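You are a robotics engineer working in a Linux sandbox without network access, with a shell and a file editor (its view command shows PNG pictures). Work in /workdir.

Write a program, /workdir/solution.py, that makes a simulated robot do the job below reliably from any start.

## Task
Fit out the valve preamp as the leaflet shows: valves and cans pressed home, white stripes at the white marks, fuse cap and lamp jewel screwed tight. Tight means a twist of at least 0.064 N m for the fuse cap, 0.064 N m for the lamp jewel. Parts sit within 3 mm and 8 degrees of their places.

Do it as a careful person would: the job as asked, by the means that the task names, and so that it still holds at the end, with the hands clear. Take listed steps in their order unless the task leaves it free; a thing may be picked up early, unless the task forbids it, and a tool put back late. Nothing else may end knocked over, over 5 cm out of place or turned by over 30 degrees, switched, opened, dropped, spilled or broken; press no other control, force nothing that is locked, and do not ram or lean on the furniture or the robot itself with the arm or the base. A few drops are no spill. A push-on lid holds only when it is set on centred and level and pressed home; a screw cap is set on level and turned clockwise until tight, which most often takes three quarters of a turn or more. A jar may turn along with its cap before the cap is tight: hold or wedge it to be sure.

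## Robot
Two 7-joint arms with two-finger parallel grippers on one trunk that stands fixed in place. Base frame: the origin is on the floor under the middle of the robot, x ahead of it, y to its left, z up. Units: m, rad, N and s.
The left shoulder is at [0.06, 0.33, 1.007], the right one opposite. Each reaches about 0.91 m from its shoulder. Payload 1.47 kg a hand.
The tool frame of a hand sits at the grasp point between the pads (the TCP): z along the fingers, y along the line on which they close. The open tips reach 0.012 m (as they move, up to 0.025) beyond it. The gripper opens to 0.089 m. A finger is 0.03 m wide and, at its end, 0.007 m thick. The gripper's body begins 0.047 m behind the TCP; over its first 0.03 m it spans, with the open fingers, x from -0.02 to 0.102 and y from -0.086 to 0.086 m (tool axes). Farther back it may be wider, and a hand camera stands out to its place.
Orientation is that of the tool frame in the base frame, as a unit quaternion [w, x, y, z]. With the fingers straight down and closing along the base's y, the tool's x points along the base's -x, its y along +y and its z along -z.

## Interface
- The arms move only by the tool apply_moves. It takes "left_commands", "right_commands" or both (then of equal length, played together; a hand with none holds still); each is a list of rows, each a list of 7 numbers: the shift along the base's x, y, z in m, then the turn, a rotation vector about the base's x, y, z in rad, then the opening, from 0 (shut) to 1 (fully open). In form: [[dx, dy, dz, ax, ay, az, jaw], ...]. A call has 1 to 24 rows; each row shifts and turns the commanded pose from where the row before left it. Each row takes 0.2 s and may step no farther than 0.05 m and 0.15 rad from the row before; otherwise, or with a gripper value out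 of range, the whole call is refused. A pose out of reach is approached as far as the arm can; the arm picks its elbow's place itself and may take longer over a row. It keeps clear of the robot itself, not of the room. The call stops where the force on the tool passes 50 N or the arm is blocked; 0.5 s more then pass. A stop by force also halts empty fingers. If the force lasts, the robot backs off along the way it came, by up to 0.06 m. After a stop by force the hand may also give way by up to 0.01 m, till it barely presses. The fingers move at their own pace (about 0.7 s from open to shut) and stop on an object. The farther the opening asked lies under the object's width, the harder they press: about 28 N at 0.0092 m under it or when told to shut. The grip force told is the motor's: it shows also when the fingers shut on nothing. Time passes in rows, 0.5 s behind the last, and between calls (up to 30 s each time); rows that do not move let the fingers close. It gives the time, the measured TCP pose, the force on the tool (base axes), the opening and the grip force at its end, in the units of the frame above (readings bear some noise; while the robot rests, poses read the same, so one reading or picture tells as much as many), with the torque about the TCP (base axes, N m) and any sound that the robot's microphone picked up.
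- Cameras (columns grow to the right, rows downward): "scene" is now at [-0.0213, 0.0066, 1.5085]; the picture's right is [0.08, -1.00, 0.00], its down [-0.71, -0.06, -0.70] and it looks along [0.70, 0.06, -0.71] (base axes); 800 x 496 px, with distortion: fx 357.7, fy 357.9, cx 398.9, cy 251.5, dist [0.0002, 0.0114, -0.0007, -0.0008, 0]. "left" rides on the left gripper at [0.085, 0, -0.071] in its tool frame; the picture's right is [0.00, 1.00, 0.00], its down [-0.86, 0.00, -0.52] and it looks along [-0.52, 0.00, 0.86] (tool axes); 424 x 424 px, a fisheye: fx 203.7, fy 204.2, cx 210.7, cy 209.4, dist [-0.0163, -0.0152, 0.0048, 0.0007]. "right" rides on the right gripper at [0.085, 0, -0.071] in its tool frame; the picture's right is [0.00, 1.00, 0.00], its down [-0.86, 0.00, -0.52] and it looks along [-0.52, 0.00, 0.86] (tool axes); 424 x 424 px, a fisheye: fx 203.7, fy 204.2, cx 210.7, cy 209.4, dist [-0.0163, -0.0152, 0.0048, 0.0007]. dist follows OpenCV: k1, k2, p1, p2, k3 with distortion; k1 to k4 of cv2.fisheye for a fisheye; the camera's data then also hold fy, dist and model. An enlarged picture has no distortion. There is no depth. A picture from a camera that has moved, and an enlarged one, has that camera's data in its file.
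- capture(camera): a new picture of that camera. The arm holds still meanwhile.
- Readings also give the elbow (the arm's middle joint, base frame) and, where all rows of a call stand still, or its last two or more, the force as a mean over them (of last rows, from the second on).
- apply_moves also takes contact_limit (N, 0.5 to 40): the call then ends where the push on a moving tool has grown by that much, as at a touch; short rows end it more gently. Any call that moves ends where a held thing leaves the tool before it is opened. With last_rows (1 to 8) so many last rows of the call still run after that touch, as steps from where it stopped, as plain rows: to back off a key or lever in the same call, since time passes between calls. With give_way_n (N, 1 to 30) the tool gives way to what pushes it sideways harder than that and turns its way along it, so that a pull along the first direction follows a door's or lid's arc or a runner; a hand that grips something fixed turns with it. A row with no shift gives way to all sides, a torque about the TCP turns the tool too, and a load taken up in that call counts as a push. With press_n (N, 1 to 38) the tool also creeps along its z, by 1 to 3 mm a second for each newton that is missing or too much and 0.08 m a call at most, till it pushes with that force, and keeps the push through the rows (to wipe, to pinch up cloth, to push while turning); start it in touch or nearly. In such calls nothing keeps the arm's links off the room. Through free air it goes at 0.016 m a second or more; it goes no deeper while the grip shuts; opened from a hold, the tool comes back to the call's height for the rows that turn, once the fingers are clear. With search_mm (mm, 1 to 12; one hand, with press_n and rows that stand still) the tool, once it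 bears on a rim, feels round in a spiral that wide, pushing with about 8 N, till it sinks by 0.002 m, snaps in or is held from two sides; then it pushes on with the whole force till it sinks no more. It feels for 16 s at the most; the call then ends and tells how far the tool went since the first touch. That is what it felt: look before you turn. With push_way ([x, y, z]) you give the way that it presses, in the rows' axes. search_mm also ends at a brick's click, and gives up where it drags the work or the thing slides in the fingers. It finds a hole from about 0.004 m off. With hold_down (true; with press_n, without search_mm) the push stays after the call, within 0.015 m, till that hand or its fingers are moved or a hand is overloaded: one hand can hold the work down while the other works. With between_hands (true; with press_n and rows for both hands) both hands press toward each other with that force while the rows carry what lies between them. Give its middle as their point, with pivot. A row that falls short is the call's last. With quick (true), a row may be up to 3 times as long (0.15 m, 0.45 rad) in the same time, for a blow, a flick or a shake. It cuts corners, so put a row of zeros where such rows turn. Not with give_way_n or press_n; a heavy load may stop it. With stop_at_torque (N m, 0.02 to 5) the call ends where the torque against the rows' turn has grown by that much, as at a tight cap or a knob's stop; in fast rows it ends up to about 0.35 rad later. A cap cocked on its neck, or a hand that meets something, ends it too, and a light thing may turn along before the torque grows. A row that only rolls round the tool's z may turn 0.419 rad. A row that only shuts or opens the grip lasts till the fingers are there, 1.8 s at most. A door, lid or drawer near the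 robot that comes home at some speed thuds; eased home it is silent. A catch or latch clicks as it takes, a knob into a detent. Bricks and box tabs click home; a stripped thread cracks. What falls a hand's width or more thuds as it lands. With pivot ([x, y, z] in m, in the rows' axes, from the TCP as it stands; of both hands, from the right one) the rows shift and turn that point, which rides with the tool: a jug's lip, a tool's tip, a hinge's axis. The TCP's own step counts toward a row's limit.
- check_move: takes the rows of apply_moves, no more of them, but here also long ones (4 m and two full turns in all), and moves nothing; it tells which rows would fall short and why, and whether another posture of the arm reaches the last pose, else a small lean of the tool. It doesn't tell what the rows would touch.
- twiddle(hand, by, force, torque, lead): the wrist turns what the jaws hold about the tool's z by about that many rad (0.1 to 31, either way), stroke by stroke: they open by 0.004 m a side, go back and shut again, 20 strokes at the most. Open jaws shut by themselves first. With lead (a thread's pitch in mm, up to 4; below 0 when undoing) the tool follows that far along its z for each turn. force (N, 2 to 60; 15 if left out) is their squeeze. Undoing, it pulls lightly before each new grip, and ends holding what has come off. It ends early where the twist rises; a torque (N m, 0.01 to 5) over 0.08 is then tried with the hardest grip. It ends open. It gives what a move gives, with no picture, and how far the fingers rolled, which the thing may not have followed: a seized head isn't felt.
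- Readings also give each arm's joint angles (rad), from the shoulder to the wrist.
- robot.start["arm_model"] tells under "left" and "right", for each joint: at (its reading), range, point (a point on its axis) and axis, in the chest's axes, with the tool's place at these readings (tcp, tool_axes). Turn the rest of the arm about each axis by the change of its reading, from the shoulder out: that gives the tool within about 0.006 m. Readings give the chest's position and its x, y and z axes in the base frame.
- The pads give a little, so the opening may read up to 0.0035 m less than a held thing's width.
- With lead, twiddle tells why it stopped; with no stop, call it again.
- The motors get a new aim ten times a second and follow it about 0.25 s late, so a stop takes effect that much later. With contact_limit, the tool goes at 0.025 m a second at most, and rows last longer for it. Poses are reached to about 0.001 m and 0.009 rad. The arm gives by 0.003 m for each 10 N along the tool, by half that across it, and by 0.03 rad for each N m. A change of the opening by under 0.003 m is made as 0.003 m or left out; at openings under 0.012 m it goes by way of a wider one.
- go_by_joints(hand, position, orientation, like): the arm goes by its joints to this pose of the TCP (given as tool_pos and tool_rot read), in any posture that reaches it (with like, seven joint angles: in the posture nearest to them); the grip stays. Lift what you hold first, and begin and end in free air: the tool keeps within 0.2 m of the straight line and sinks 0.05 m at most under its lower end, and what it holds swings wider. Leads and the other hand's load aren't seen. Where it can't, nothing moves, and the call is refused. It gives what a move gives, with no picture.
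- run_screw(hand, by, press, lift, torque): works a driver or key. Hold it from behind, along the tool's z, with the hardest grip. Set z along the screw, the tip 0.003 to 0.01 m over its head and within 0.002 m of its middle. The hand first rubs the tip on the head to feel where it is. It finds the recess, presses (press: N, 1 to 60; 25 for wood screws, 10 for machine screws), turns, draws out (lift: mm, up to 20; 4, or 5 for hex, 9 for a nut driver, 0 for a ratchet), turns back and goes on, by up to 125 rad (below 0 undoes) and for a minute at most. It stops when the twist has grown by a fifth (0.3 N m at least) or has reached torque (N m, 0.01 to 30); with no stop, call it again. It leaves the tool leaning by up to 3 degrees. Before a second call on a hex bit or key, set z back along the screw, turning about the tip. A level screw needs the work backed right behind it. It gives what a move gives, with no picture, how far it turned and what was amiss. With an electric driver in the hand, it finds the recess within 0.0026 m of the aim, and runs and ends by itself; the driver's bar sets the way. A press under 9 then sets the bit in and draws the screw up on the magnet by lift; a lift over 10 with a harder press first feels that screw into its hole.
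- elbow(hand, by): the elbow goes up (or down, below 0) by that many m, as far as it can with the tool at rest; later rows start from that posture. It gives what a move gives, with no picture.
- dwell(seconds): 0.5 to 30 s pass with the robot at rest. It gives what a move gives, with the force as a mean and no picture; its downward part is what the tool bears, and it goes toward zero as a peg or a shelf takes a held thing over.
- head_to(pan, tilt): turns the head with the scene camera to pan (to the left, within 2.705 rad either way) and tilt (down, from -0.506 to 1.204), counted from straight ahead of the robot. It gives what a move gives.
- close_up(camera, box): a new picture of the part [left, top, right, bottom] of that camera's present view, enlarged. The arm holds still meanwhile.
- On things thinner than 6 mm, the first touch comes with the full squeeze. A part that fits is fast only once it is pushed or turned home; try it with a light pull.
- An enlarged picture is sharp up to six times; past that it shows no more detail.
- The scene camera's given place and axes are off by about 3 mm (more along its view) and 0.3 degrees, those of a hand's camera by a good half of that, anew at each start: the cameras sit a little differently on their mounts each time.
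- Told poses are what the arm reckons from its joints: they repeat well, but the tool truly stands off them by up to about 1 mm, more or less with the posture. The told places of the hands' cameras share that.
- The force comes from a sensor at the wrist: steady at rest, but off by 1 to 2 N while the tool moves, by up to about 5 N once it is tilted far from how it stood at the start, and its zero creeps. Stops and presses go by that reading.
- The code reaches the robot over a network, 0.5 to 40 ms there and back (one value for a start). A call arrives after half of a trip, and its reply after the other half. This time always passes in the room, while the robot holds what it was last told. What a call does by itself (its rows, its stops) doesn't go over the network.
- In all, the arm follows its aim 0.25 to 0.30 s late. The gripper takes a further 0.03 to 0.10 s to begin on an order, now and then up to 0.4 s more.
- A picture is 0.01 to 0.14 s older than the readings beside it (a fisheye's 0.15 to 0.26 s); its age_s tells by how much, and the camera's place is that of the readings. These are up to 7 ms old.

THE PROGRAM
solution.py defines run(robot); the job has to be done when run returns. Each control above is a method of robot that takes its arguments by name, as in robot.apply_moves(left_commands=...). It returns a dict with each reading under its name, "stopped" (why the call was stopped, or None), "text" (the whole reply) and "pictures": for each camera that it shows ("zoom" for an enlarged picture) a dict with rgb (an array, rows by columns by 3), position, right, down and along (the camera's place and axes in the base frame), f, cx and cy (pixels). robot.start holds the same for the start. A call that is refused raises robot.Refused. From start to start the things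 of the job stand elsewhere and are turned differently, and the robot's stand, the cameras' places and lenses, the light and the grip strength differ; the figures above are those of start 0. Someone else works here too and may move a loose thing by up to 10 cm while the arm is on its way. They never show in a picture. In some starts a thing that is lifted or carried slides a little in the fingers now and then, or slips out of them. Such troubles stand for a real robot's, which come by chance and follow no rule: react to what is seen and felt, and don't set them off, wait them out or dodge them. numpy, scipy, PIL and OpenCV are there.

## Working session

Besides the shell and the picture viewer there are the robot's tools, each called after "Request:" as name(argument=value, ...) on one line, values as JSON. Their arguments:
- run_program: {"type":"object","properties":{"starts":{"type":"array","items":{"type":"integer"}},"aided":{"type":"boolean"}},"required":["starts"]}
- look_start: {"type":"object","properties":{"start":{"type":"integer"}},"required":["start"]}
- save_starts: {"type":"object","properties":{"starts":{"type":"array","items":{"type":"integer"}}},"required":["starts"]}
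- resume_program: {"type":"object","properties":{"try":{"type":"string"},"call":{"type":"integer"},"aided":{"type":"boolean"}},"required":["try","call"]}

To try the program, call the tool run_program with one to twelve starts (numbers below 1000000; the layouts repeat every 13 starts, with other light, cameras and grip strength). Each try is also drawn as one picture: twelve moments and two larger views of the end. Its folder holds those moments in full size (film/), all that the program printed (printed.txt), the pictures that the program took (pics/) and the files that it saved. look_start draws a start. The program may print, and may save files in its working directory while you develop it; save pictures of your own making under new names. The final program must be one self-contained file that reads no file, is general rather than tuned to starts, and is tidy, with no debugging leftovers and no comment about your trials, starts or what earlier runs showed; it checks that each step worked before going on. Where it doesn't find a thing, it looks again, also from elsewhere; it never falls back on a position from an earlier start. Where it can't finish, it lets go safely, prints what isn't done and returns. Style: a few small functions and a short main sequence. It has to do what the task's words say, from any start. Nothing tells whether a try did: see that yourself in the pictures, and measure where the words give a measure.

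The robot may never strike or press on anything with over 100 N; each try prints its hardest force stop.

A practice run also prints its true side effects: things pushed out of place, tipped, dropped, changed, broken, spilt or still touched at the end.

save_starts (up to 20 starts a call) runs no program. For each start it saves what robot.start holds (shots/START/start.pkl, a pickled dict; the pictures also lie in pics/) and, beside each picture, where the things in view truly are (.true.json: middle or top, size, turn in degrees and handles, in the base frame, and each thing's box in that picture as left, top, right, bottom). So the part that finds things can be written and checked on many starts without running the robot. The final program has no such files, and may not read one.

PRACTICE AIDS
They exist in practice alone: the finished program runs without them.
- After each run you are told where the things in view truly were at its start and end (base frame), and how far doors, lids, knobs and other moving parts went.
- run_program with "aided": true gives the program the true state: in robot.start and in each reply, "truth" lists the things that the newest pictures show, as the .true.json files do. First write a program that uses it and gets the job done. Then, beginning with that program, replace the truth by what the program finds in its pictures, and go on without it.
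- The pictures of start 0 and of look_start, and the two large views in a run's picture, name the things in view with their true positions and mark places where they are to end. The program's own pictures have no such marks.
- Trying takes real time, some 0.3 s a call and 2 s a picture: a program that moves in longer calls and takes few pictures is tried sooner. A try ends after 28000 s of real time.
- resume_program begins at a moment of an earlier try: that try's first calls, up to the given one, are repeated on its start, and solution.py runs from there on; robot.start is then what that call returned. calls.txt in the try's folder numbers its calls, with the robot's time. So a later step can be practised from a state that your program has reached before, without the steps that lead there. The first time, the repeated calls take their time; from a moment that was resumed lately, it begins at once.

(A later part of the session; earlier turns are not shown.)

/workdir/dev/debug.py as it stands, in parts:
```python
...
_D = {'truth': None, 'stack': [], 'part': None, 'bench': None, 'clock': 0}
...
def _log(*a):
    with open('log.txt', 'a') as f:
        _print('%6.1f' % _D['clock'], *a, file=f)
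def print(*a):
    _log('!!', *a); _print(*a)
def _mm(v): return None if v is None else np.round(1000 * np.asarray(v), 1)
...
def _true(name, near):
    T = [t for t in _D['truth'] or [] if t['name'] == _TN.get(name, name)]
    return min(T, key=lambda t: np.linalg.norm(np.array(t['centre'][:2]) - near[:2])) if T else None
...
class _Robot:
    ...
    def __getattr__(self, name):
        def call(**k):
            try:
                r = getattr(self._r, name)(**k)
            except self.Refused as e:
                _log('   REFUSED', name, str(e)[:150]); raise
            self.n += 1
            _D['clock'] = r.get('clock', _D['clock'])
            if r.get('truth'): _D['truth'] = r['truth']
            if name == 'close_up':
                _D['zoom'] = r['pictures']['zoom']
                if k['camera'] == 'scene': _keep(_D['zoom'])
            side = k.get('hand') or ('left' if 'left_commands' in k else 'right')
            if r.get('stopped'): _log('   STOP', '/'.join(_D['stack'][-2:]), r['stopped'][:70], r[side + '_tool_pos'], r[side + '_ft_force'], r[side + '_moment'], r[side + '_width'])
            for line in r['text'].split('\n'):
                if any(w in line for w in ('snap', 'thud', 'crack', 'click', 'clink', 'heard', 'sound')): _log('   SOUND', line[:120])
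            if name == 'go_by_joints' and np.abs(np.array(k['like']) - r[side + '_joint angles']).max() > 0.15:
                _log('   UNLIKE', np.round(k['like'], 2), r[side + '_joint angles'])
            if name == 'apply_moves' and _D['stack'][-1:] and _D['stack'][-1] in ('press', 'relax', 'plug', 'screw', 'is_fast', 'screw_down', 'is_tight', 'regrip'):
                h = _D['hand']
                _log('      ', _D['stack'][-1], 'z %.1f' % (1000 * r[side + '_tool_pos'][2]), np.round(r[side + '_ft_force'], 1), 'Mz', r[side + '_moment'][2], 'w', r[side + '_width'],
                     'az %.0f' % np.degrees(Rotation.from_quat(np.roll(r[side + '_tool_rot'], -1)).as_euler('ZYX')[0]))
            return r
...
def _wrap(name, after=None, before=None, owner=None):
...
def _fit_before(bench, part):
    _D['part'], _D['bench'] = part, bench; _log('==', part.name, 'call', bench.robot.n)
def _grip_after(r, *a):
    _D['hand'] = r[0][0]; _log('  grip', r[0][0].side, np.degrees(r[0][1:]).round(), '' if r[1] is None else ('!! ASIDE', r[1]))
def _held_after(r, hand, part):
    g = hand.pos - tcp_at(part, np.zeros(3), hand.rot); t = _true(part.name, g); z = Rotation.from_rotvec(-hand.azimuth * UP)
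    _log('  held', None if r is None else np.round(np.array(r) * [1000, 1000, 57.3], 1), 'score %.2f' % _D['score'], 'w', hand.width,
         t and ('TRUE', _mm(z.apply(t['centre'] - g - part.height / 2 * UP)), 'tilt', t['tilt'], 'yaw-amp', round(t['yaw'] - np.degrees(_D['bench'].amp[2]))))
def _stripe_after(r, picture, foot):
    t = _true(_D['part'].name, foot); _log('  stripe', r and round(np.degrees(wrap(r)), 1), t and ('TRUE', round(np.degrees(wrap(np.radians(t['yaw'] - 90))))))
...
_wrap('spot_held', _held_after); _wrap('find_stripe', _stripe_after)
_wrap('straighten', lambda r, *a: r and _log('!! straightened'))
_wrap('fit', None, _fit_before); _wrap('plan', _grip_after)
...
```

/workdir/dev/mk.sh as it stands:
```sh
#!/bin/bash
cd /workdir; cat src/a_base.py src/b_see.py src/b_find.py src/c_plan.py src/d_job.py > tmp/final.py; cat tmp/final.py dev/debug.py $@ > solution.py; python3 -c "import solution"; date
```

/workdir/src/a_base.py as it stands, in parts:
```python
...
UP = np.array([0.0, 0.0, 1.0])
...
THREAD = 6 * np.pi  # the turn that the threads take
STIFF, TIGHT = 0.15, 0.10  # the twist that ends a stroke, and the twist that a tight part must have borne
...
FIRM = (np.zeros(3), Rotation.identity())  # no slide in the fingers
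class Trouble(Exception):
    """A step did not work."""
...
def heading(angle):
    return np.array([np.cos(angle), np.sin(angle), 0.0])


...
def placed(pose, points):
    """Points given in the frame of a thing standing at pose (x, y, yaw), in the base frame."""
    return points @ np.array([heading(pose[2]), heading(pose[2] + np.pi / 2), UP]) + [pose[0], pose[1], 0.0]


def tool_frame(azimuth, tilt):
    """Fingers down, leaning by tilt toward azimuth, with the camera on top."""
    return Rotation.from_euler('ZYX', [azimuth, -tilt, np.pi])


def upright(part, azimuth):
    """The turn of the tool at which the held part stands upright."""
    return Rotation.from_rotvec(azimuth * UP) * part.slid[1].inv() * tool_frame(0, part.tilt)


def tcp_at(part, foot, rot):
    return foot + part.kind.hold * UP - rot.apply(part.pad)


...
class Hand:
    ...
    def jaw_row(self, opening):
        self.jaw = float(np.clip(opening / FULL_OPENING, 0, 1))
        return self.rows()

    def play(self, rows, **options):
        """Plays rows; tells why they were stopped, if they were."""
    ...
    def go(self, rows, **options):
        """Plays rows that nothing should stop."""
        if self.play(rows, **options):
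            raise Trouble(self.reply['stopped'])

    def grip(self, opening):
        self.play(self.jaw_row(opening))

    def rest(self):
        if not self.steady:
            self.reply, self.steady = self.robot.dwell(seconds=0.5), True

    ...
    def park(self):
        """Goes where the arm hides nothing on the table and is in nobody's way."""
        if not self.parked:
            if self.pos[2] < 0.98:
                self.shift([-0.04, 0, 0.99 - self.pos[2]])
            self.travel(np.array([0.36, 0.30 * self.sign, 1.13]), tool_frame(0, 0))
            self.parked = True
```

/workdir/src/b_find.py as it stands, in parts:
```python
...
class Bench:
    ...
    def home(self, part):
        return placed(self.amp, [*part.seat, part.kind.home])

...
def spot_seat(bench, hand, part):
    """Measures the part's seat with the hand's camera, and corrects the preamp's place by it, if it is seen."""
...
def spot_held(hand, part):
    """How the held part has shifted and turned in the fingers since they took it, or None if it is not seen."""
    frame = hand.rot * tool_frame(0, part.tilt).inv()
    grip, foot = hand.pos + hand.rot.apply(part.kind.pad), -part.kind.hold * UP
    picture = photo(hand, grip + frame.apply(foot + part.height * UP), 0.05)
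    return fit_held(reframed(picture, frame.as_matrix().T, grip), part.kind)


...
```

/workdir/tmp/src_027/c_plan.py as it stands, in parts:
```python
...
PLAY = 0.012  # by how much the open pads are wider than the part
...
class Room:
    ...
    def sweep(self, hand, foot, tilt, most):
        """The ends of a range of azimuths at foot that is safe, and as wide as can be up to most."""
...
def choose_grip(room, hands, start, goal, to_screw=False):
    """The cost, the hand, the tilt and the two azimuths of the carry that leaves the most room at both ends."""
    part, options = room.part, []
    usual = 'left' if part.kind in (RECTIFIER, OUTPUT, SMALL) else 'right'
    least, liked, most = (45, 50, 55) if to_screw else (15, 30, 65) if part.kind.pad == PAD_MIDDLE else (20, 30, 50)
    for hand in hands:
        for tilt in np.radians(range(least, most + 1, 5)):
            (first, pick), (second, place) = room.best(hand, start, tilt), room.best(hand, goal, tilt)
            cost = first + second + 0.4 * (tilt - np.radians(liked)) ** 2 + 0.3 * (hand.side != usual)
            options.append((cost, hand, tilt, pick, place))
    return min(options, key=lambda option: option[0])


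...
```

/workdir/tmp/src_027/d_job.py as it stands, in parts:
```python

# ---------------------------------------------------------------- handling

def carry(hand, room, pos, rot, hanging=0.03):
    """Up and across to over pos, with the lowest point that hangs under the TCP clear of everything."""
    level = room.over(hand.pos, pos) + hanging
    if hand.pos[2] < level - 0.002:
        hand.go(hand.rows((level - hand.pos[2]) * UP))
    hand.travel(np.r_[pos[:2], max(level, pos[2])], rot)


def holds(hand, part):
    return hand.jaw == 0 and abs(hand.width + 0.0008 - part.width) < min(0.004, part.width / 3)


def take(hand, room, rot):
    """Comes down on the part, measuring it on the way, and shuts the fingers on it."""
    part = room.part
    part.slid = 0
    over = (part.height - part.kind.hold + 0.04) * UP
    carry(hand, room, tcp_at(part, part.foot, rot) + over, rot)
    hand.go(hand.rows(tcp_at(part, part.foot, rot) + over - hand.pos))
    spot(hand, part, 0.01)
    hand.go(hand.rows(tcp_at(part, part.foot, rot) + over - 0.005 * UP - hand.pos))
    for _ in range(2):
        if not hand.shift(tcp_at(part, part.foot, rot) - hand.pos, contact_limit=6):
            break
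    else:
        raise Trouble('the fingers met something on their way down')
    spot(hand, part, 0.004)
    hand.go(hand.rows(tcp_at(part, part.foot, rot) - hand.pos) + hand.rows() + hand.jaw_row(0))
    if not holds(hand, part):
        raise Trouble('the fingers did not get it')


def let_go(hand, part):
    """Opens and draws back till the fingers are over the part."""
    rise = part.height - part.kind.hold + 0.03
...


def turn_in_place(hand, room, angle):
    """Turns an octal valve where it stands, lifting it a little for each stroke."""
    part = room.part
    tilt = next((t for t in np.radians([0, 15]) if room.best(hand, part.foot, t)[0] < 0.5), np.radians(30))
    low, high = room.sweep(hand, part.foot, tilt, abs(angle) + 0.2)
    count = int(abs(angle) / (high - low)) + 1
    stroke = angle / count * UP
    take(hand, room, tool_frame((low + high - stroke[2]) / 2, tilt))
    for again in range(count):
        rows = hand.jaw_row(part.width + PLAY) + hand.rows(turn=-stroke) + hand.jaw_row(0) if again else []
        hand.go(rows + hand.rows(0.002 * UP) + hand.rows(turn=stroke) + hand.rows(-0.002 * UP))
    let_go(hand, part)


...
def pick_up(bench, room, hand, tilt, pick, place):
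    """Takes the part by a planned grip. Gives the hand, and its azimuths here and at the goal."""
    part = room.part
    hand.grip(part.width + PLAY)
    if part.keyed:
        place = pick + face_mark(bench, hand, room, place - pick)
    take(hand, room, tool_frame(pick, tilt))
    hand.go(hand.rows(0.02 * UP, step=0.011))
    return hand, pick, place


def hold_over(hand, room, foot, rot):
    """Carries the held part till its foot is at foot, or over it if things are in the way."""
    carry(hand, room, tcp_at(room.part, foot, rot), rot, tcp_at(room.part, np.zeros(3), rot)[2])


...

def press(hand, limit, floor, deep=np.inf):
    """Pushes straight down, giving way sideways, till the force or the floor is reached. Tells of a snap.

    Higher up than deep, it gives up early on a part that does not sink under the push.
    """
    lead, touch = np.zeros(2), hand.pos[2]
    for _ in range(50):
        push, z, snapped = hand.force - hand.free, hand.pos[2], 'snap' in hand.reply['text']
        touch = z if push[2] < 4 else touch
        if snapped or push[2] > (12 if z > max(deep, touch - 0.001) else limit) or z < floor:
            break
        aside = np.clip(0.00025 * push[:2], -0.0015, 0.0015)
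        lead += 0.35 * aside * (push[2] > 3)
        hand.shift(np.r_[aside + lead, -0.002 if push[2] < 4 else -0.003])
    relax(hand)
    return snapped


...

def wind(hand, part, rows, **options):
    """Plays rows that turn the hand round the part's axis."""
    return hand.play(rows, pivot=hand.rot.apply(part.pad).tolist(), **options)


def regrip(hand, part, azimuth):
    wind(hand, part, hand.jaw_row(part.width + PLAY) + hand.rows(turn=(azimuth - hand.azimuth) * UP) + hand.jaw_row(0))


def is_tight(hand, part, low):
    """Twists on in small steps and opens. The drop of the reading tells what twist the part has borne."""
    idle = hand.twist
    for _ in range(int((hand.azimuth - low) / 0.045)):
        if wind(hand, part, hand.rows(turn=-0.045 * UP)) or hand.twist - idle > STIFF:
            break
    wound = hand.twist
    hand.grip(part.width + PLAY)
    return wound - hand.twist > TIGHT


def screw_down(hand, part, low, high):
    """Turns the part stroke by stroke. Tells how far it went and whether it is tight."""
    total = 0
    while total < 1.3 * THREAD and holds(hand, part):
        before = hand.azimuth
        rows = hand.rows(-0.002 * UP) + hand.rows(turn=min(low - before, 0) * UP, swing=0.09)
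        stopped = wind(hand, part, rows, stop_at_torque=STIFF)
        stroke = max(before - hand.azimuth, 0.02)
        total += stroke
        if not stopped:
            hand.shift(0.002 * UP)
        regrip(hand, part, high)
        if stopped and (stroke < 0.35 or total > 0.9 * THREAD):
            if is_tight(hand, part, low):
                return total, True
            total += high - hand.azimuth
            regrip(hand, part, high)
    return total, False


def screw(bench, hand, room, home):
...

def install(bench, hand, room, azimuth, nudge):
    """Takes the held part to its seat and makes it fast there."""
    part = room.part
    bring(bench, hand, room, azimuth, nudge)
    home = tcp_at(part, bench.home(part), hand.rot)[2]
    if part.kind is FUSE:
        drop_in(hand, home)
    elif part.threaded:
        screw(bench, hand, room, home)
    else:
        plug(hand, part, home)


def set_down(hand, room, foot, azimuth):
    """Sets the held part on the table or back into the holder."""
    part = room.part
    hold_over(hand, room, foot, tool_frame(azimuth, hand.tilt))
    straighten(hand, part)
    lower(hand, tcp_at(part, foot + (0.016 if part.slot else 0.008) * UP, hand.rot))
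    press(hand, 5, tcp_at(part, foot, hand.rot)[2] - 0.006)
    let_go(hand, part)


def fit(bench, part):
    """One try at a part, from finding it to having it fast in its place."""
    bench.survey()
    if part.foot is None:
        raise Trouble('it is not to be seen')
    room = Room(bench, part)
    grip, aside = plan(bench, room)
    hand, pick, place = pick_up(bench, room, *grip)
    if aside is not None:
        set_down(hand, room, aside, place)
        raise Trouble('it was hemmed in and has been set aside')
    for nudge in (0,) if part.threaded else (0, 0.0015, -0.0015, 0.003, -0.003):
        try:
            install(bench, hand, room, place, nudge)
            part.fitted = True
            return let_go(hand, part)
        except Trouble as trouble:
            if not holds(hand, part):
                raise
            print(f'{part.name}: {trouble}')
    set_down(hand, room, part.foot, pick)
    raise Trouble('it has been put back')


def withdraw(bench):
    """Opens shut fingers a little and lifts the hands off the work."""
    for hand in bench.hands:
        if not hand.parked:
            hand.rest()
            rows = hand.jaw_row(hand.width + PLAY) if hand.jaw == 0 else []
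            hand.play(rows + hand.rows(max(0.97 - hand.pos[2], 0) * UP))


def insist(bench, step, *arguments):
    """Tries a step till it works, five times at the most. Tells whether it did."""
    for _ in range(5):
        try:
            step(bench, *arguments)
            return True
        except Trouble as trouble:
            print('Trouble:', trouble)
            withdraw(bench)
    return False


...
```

View /workdir/runs/027_start50/film.png

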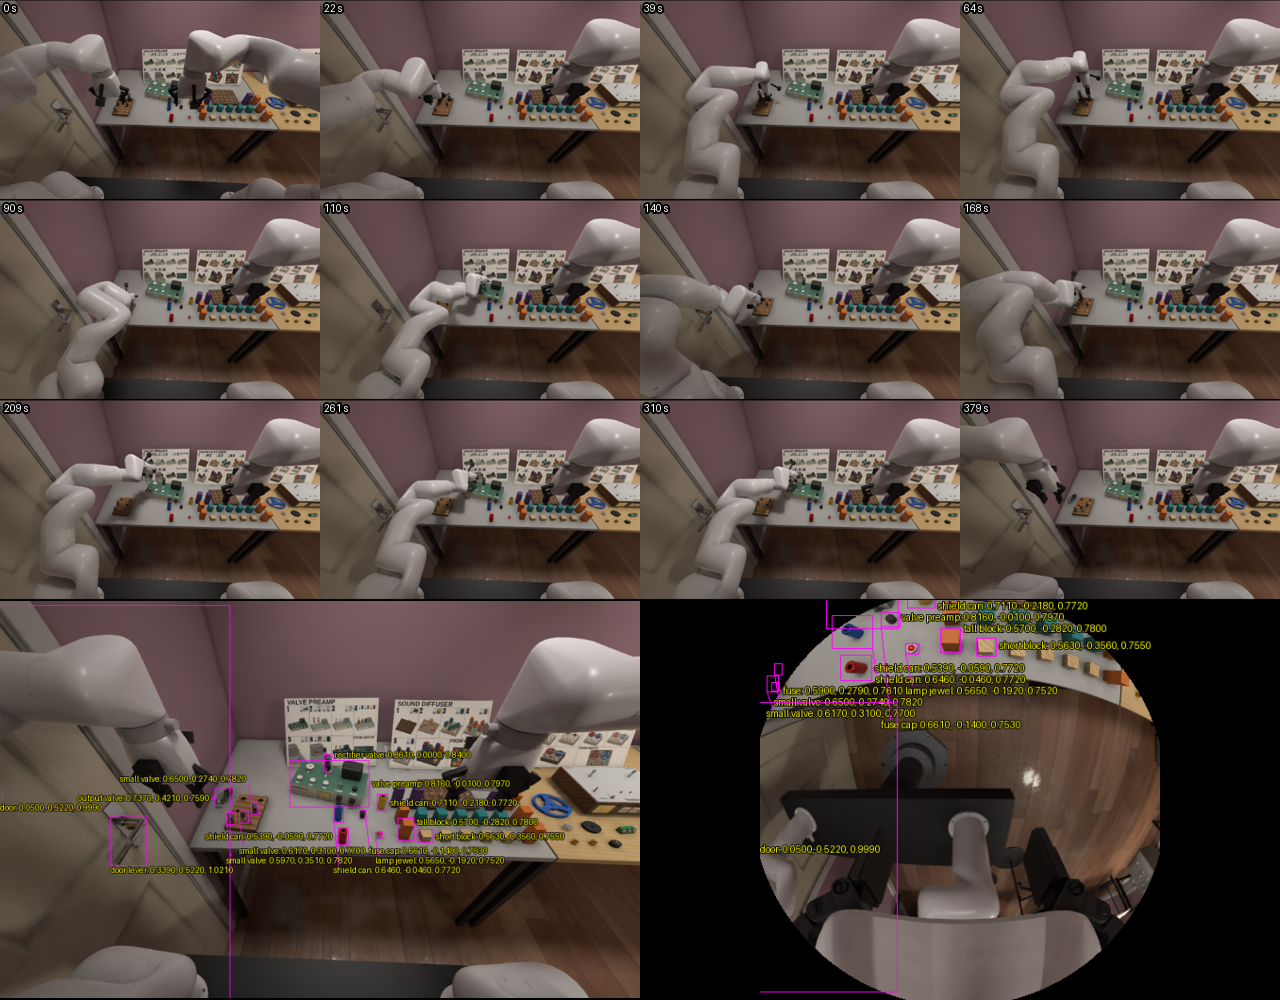

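```bash
cd /workdir; cat > solution.py <<'E'
import numpy as np
np.set_printoptions(precision=3,suppress=True,linewidth=200)
def run(robot):
    r=robot.start
    def show(tag): print(tag,r['left_tool_pos'],r['left_elbow'],r['left_joint angles'],r.get('stopped') and r['stopped'][:50])
    show('0')
    for k in range(4):
        r=robot.apply_moves(left_commands=[[0,0,0.021,0,0,0,0.63]]); show('up')
        if r['left_elbow'][1]>0.43: break
E
```

```text
(no output)
```

Request:
resume_program(try="027_start50", call=322, aided=true)

```text
start 50: the program ran to its end; ended at 362 s after 4 calls; force stops 0; side effects: panel door leaf is still touched; picture: runs/030_start50/film.png
truly, at the start (base frame, m): valve preamp middle [0.816, -0.01, 0.797], turned -106.0 degrees; output valve middle [0.721, 0.342, 0.799], turned -40.0 degrees; rectifier valve middle [0.716, 0.27, 0.789], turned -145.0 degrees; small valve middle [0.65, 0.275, 0.782], turned -95.0 degrees; small valve middle [0.655, 0.347, 0.782], turned -95.0 degrees; small valve middle [0.596, 0.352, 0.782], turned -95.0 degrees; shield can middle [0.539, -0.059, 0.772], turned -89.0 degrees; shield can middle [0.711, -0.218, 0.772], turned -92.0 degrees; shield can middle [0.646, -0.046, 0.772], turned -77.0 degrees; fuse cap middle [0.661, -0.14, 0.753], turned -106.0 degrees; lamp jewel middle [0.565, -0.192, 0.752], turned -92.0 degrees; door lever middle [0.339, 0.522, 1.021], turned to -0.0 degrees (shut 0.0, open 40.0); tall block middle [0.57, -0.282, 0.78], turned -94.0 degrees; valve holder middle [0.657, 0.311, 0.75], turned -95.0 degrees
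truly, at the end (base frame, m): valve preamp middle [0.816, -0.01, 0.797], turned -106.0 degrees; fuse middle [0.59, 0.279, 0.761], turned -95.0 degrees; output valve middle [0.733, 0.465, 0.76], turned -122.0 degrees; rectifier valve middle [0.861, 0.0, 0.84], turned -106.0 degrees; small valve middle [0.65, 0.274, 0.782], turned -95.0 degrees; small valve middle [0.633, 0.31, 0.77], turned 130.0 degrees; small valve middle [0.525, 0.337, 0.75], turned 45.0 degrees; shield can middle [0.539, -0.059, 0.772], turned -89.0 degrees; shield can middle [0.711, -0.218, 0.772], turned -92.0 degrees; shield can middle [0.646, -0.046, 0.772], turned -77.0 degrees; fuse cap middle [0.661, -0.14, 0.753], turned -106.0 degrees; lamp jewel middle [0.565, -0.192, 0.752], turned -92.0 degrees; valve holder middle [0.657, 0.309, 0.75], turned -95.0 degrees; door lever middle [0.339, 0.522, 1.021], turned to -0.0 degrees (shut 0.0, open 40.0); tall block middle [0.57, -0.282, 0.78], turned -94.0 degrees; short block middle [0.563, -0.356, 0.755], turned -86.0 degrees
truly, parts that move: door lever turns from 0 (shut) to 40 (open) degrees: -0 at the start, -0 to -0 on the way, -0 at the end; door turns from 0 (shut) to 100 (open) degrees: 0 at the start, 0 to 0 on the way, 0 at the end
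0 [0.5745, 0.3045, 0.8863] [0.128, 0.3149, 1.2961] [0.833, 0.079, -0.86, 2.445, -0.941, 0.075, 1.124] None
up [0.5739, 0.3041, 0.9069] [0.112, 0.331, 1.3] [0.834, -0.002, -0.84, 2.443, -0.897, 0.157, 1.058] None
up [0.5744, 0.3045, 0.9285] [0.0981, 0.3458, 1.302] [0.84, -0.075, -0.824, 2.433, -0.862, 0.237, 1.004] None
up [0.5738, 0.304, 0.9494] [0.0849, 0.3592, 1.3021] [0.846, -0.141, -0.806, 2.417, -0.838, 0.316, 0.963] None
up [0.574, 0.3041, 0.97] [0.0751, 0.3748, 1.3009] [0.913, -0.206, -0.845, 2.393, -0.84, 0.401, 0.944] None
```

```bash
cd /workdir; python3 - <<'E'
def sub(f,a,b,n=1):
    s=open(f).read(); assert s.count(a)>=1,(f,a); open(f,'w').write(s.replace(a,b) if n==0 else s.replace(a,b,n))
def between(f,a,b,new):
    s=open(f).read(); i=s.index(a); j=s.index(b,i); open(f,'w').write(s[:i]+new+s[j:])
A,B,F,C,J=['src/%s.py'%n for n in('a_base','b_see','b_find','c_plan','d_job')]
sub(A,"""            if self.pos[2] < 0.98:
                self.shift([-0.04, 0, 0.99 - self.pos[2]])
""","""            if self.pos[2] < 0.88:
                self.shift((0.89 - self.pos[2]) * UP)
            if self.pos[2] < 0.98 and self.pos[1] < 0.2:  # near the wall, rows would let the elbow drift against it
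                self.shift([-0.04, 0, 0.99 - self.pos[2]])
""")
sub(C,"(45, 50, 55) if to_screw","(35, 45, 45) if to_screw")
sub(J,"""# ---------------------------------------------------------------- handling

""","""# ---------------------------------------------------------------- handling

NUDGES = np.array([(0, 0, 0), (1, 0, 0), (-1, 0, 0), (2, 0, 0), (-2, 0, 0), (0, 1, 0), (0, -1, 0)]) * 0.0015
SLOW = 0.07  # the turn of a row round a thread; the arm swings its elbow far for it and cannot follow a faster one


""")
sub(J,"""def take(hand, room, rot):
    \"\"\"Comes down on the part, measuring it on the way, and shuts the fingers on it.\"\"\"
    part = room.part
    part.slid = 0
""","""def take(hand, room, azimuth, tilt):
    \"\"\"Comes down on the part, measuring it on the way, and shuts the fingers on it.\"\"\"
    part, rot = room.part, tool_frame(azimuth, tilt)
    part.tilt, part.slid = tilt, FIRM
""")
sub(J,"take(hand, room, tool_frame((low + high - stroke[2]) / 2, tilt))","take(hand, room, (low + high - stroke[2]) / 2, tilt)")
sub(J,"take(hand, room, tool_frame(pick, tilt))","take(hand, room, pick, tilt)")
between(J,"def hold_over","def press(",'''def hold_over(hand, room, foot, azimuth):
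    """Carries the held part till its foot is at foot, or over it if things are in the way."""
    rot = upright(room.part, azimuth)
    carry(hand, room, tcp_at(room.part, foot, rot), rot, tcp_at(room.part, np.zeros(3), rot)[2])


def has_slid(hand, part):
    """Looks at the held part, and notes how it sits in the fingers now."""
    seen = spot_held(hand, part)
    if seen is None:
        return True
    shift, turn = seen
    top = shift + turn.apply((part.height - part.kind.hold) * UP)
    firm = np.hypot(*top[:2]) < 0.0015 and abs(shift[2]) < 0.004 and turn.magnitude() < 0.05
    part.slid = FIRM if firm else seen
    return not firm


def bring(bench, hand, room, azimuth, nudge):
    """Carries the held part to just over its seat, and off that by nudge, after a look at both."""
    part = room.part
    rise = (part.kind.rim - part.kind.home + 0.002) * UP
    for back in 0.045 + 0.06 * max(part.tilt - 0.6, 0) + np.array([0, 0.025]):
        hold_over(hand, room, bench.home(part) + rise + 0.01 * UP - back * heading(azimuth), azimuth)
        if spot_seat(bench, hand, part):
            break
    else:
        raise Trouble('its seat is not where it should be')
    if not holds(hand, part) or has_slid(hand, part) and part.threaded:
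        raise Trouble('it has slid in the fingers')
    lower(hand, part, bench.home(part) + rise + placed((0, 0, azimuth), nudge), azimuth)


def lower(hand, part, foot, azimuth):
    """Brings the part's foot upright across and then down to foot, noting what the force reads in free air."""
    rot = upright(part, azimuth)
    pos = tcp_at(part, foot, rot)
    if (rot * hand.rot.inv()).magnitude() > 0.02:
        hand.go(hand.rows(turn=(rot * hand.rot.inv()).as_rotvec()))
    hand.go(hand.rows((pos - hand.pos) * [1, 1, 0]) + hand.rows((pos[2] + 0.006 - hand.pos[2]) * UP))
    hand.free = hand.force
    hand.go(hand.rows(pos - hand.pos) + hand.rows() * 2)


''')
between(J,"def wind(","def install(",'''def wind(hand, part, rows, **options):
    """Plays rows that turn the hand round the part's axis."""
    return hand.play(rows, pivot=hand.rot.apply(part.pad).tolist(), **options)


def regrip(hand, part, axis, azimuth):
    """Opens, swings round the part and shuts again. After a stop, the pads first go back to their point of the axis."""
    for _ in range(3):
        back = (axis - hand.pos - hand.rot.apply(part.pad)) * bool(hand.reply['stopped'])
        rows = hand.jaw_row(part.width + PLAY) + hand.rows(back)
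        if not wind(hand, part, rows + hand.rows(turn=(azimuth - hand.azimuth) * UP, swing=SLOW) + hand.jaw_row(0)):
            break


def is_tight(hand, part, low):
    """Twists on in small steps and opens. The drop of the reading tells what twist the part has borne."""
    idle = hand.twist
    for _ in range(int((hand.azimuth - low) / 0.045)):
        if wind(hand, part, hand.rows(turn=-0.045 * UP)) or hand.twist - idle > STIFF:
            break
    wound = hand.twist
    hand.grip(part.width + PLAY)
    return wound - hand.twist > TIGHT


def screw_down(hand, part, axis, low, high):
    """Turns the part stroke by stroke. Tells how far it went and whether it is tight."""
    total = 0
    while total < 1.3 * THREAD and holds(hand, part):
        before = hand.azimuth
        rows = hand.rows(-0.002 * UP) + hand.rows(turn=min(low - before, 0) * UP, swing=SLOW)
        stopped = wind(hand, part, rows, stop_at_torque=STIFF)
        stroke = max(before - hand.azimuth, 0.02)
        total += stroke
        if not stopped:
            hand.shift(0.002 * UP)
        regrip(hand, part, axis, high)
        if stopped and (stroke < 0.35 or total > 0.9 * THREAD):
            if is_tight(hand, part, low):
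                return total, True
            total += high - hand.azimuth
            regrip(hand, part, axis, high)
    return total, False


def screw(bench, hand, room, home):
    """Sets the cap or the jewel on its thread and screws it tight. One that jams is unscrewed again."""
    part = room.part
    hand.shift((home + 0.006 - hand.pos[2]) * UP, contact_limit=3)
    press(hand, 4, home - 0.004)
    if hand.pos[2] > home + 0.009:
        raise Trouble('it does not go onto its thread')
    axis = hand.pos + hand.rot.apply(part.pad)
    low, high = room.sweep(hand, bench.home(part), part.tilt, np.radians(70))
    total, tight = screw_down(hand, part, axis, low, high)
    if not (tight and total > 0.7 * THREAD):
        for _ in range(int(min(total, THREAD) / (high - low)) + 2):
            regrip(hand, part, axis, low)
            wind(hand, part, hand.rows(turn=(high - low) * UP, swing=SLOW))
        raise Trouble('it does not run down its thread and get tight')


''')
between(J,"def set_down(","def fit(",'''def set_down(hand, room, foot, azimuth):
    """Sets the held part on the table, or back into its hole in the holder."""
    part = room.part
    for nudge in NUDGES:
        hold_over(hand, room, foot + 0.022 * UP, azimuth)
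        has_slid(hand, part)
        lower(hand, part, foot + placed((0, 0, azimuth), nudge) + (0.016 if part.slot else 0.008) * UP, azimuth)
        down = tcp_at(part, foot, hand.rot)[2]
        press(hand, 5, down - 0.006)
        if not part.slot or hand.pos[2] < down + 0.005:
            break
    let_go(hand, part)


''')
sub(J,"for nudge in (0,) if part.threaded else (0, 0.0015, -0.0015, 0.003, -0.003):","for nudge in NUDGES[:1] if part.threaded else NUDGES:")
between(J,"def withdraw(","def insist(",'''def release(bench):
    """Opens shut fingers a little."""
    for hand in bench.hands:
        if hand.jaw == 0:
            hand.rest()
            hand.grip(hand.width + PLAY)


''')
sub(J,"            withdraw(bench)\n","            release(bench)\n")
D='dev/debug.py'
between(D,"def _held_after","def _stripe_after",'''def _held_after(r, hand, part):
    fr = hand.rot * tool_frame(0, part.tilt).inv(); g = hand.pos + hand.rot.apply(part.kind.pad); t = _true(part.name, g)
    _log('  held', None if r is None else np.round([1000 * r[0][0], 1000 * r[0][2], -57.3 * r[1].as_rotvec()[1], -57.3 * r[1].as_rotvec()[0]], 1), 'score %.2f' % _D['score'], 'w', hand.width,
         t and ('TRUE', _mm(fr.inv().apply(t['centre'] - g) - (part.height / 2 - part.kind.hold) * UP), 'tilt', t['tilt'], 'yaw-amp', round(t['yaw'] - np.degrees(_D['bench'].amp[2]))))
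''')
sub(D,"_wrap('straighten', lambda r, *a: r and _log('!! straightened'))","_wrap('has_slid', lambda r, *a: r and _log('!! slid'))")
sub(D,"            if r.get('truth')","            if 'left_elbow' in r and self.n > 6 and r['left_elbow'][1] > _D.get('elbow', 0.345): _D['elbow'] = r['left_elbow'][1] + .003; _log('   ELBOW', '/'.join(_D['stack'][-2:]), r['left_elbow'], r['left_tool_pos'], r['left_joint angles'])\n            if r.get('truth')")
sub(D,"_D['part'], _D['bench'] = part, bench;","_D['part'], _D['bench'], _D['elbow'] = part, bench, 0.345;")
E
bash dev/mk.sh; sed -n '/^def fit(/,$p' src/d_job.py
```

```text
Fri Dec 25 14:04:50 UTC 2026
def fit(bench, part):
    """One try at a part, from finding it to having it fast in its place."""
    bench.survey()
    if part.foot is None:
        raise Trouble('it is not to be seen')
    room = Room(bench, part)
    grip, aside = plan(bench, room)
    hand, pick, place = pick_up(bench, room, *grip)
    if aside is not None:
        set_down(hand, room, aside, place)
        raise Trouble('it was hemmed in and has been set aside')
    for nudge in NUDGES[:1] if part.threaded else NUDGES:
        try:
            install(bench, hand, room, place, nudge)
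            part.fitted = True
            return let_go(hand, part)
        except Trouble as trouble:
            if not holds(hand, part):
                raise
            print(f'{part.name}: {trouble}')
    set_down(hand, room, part.foot, pick)
    raise Trouble('it has been put back')


def release(bench):
    """Opens shut fingers a little."""
    for hand in bench.hands:
        if hand.jaw == 0:
            hand.rest()
            hand.grip(hand.width + PLAY)


def insist(bench, step, *arguments):
    """Tries a step till it works, five times at the most. Tells whether it did."""
    for _ in range(5):
        try:
            step(bench, *arguments)
            return True
        except Trouble as trouble:
            print('Trouble:', trouble)
            release(bench)
    return False


def run(robot):
    bench = Bench(robot)
    for hand in bench.hands:
        roll = hand.reply[hand.side + '_joint angles'][6]
        hand.play(hand.rows(turn=-np.sign(roll) * hand.sign * np.pi * UP, swing=0.4))
    done = insist(bench, Bench.align) and all(insist(bench, fit, part) for part in bench.parts)
    insist(bench, Bench.park)
    print('Done.' if done else 'Not done: ' + ', '.join(part.name for part in bench.parts if not part.fitted))
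```

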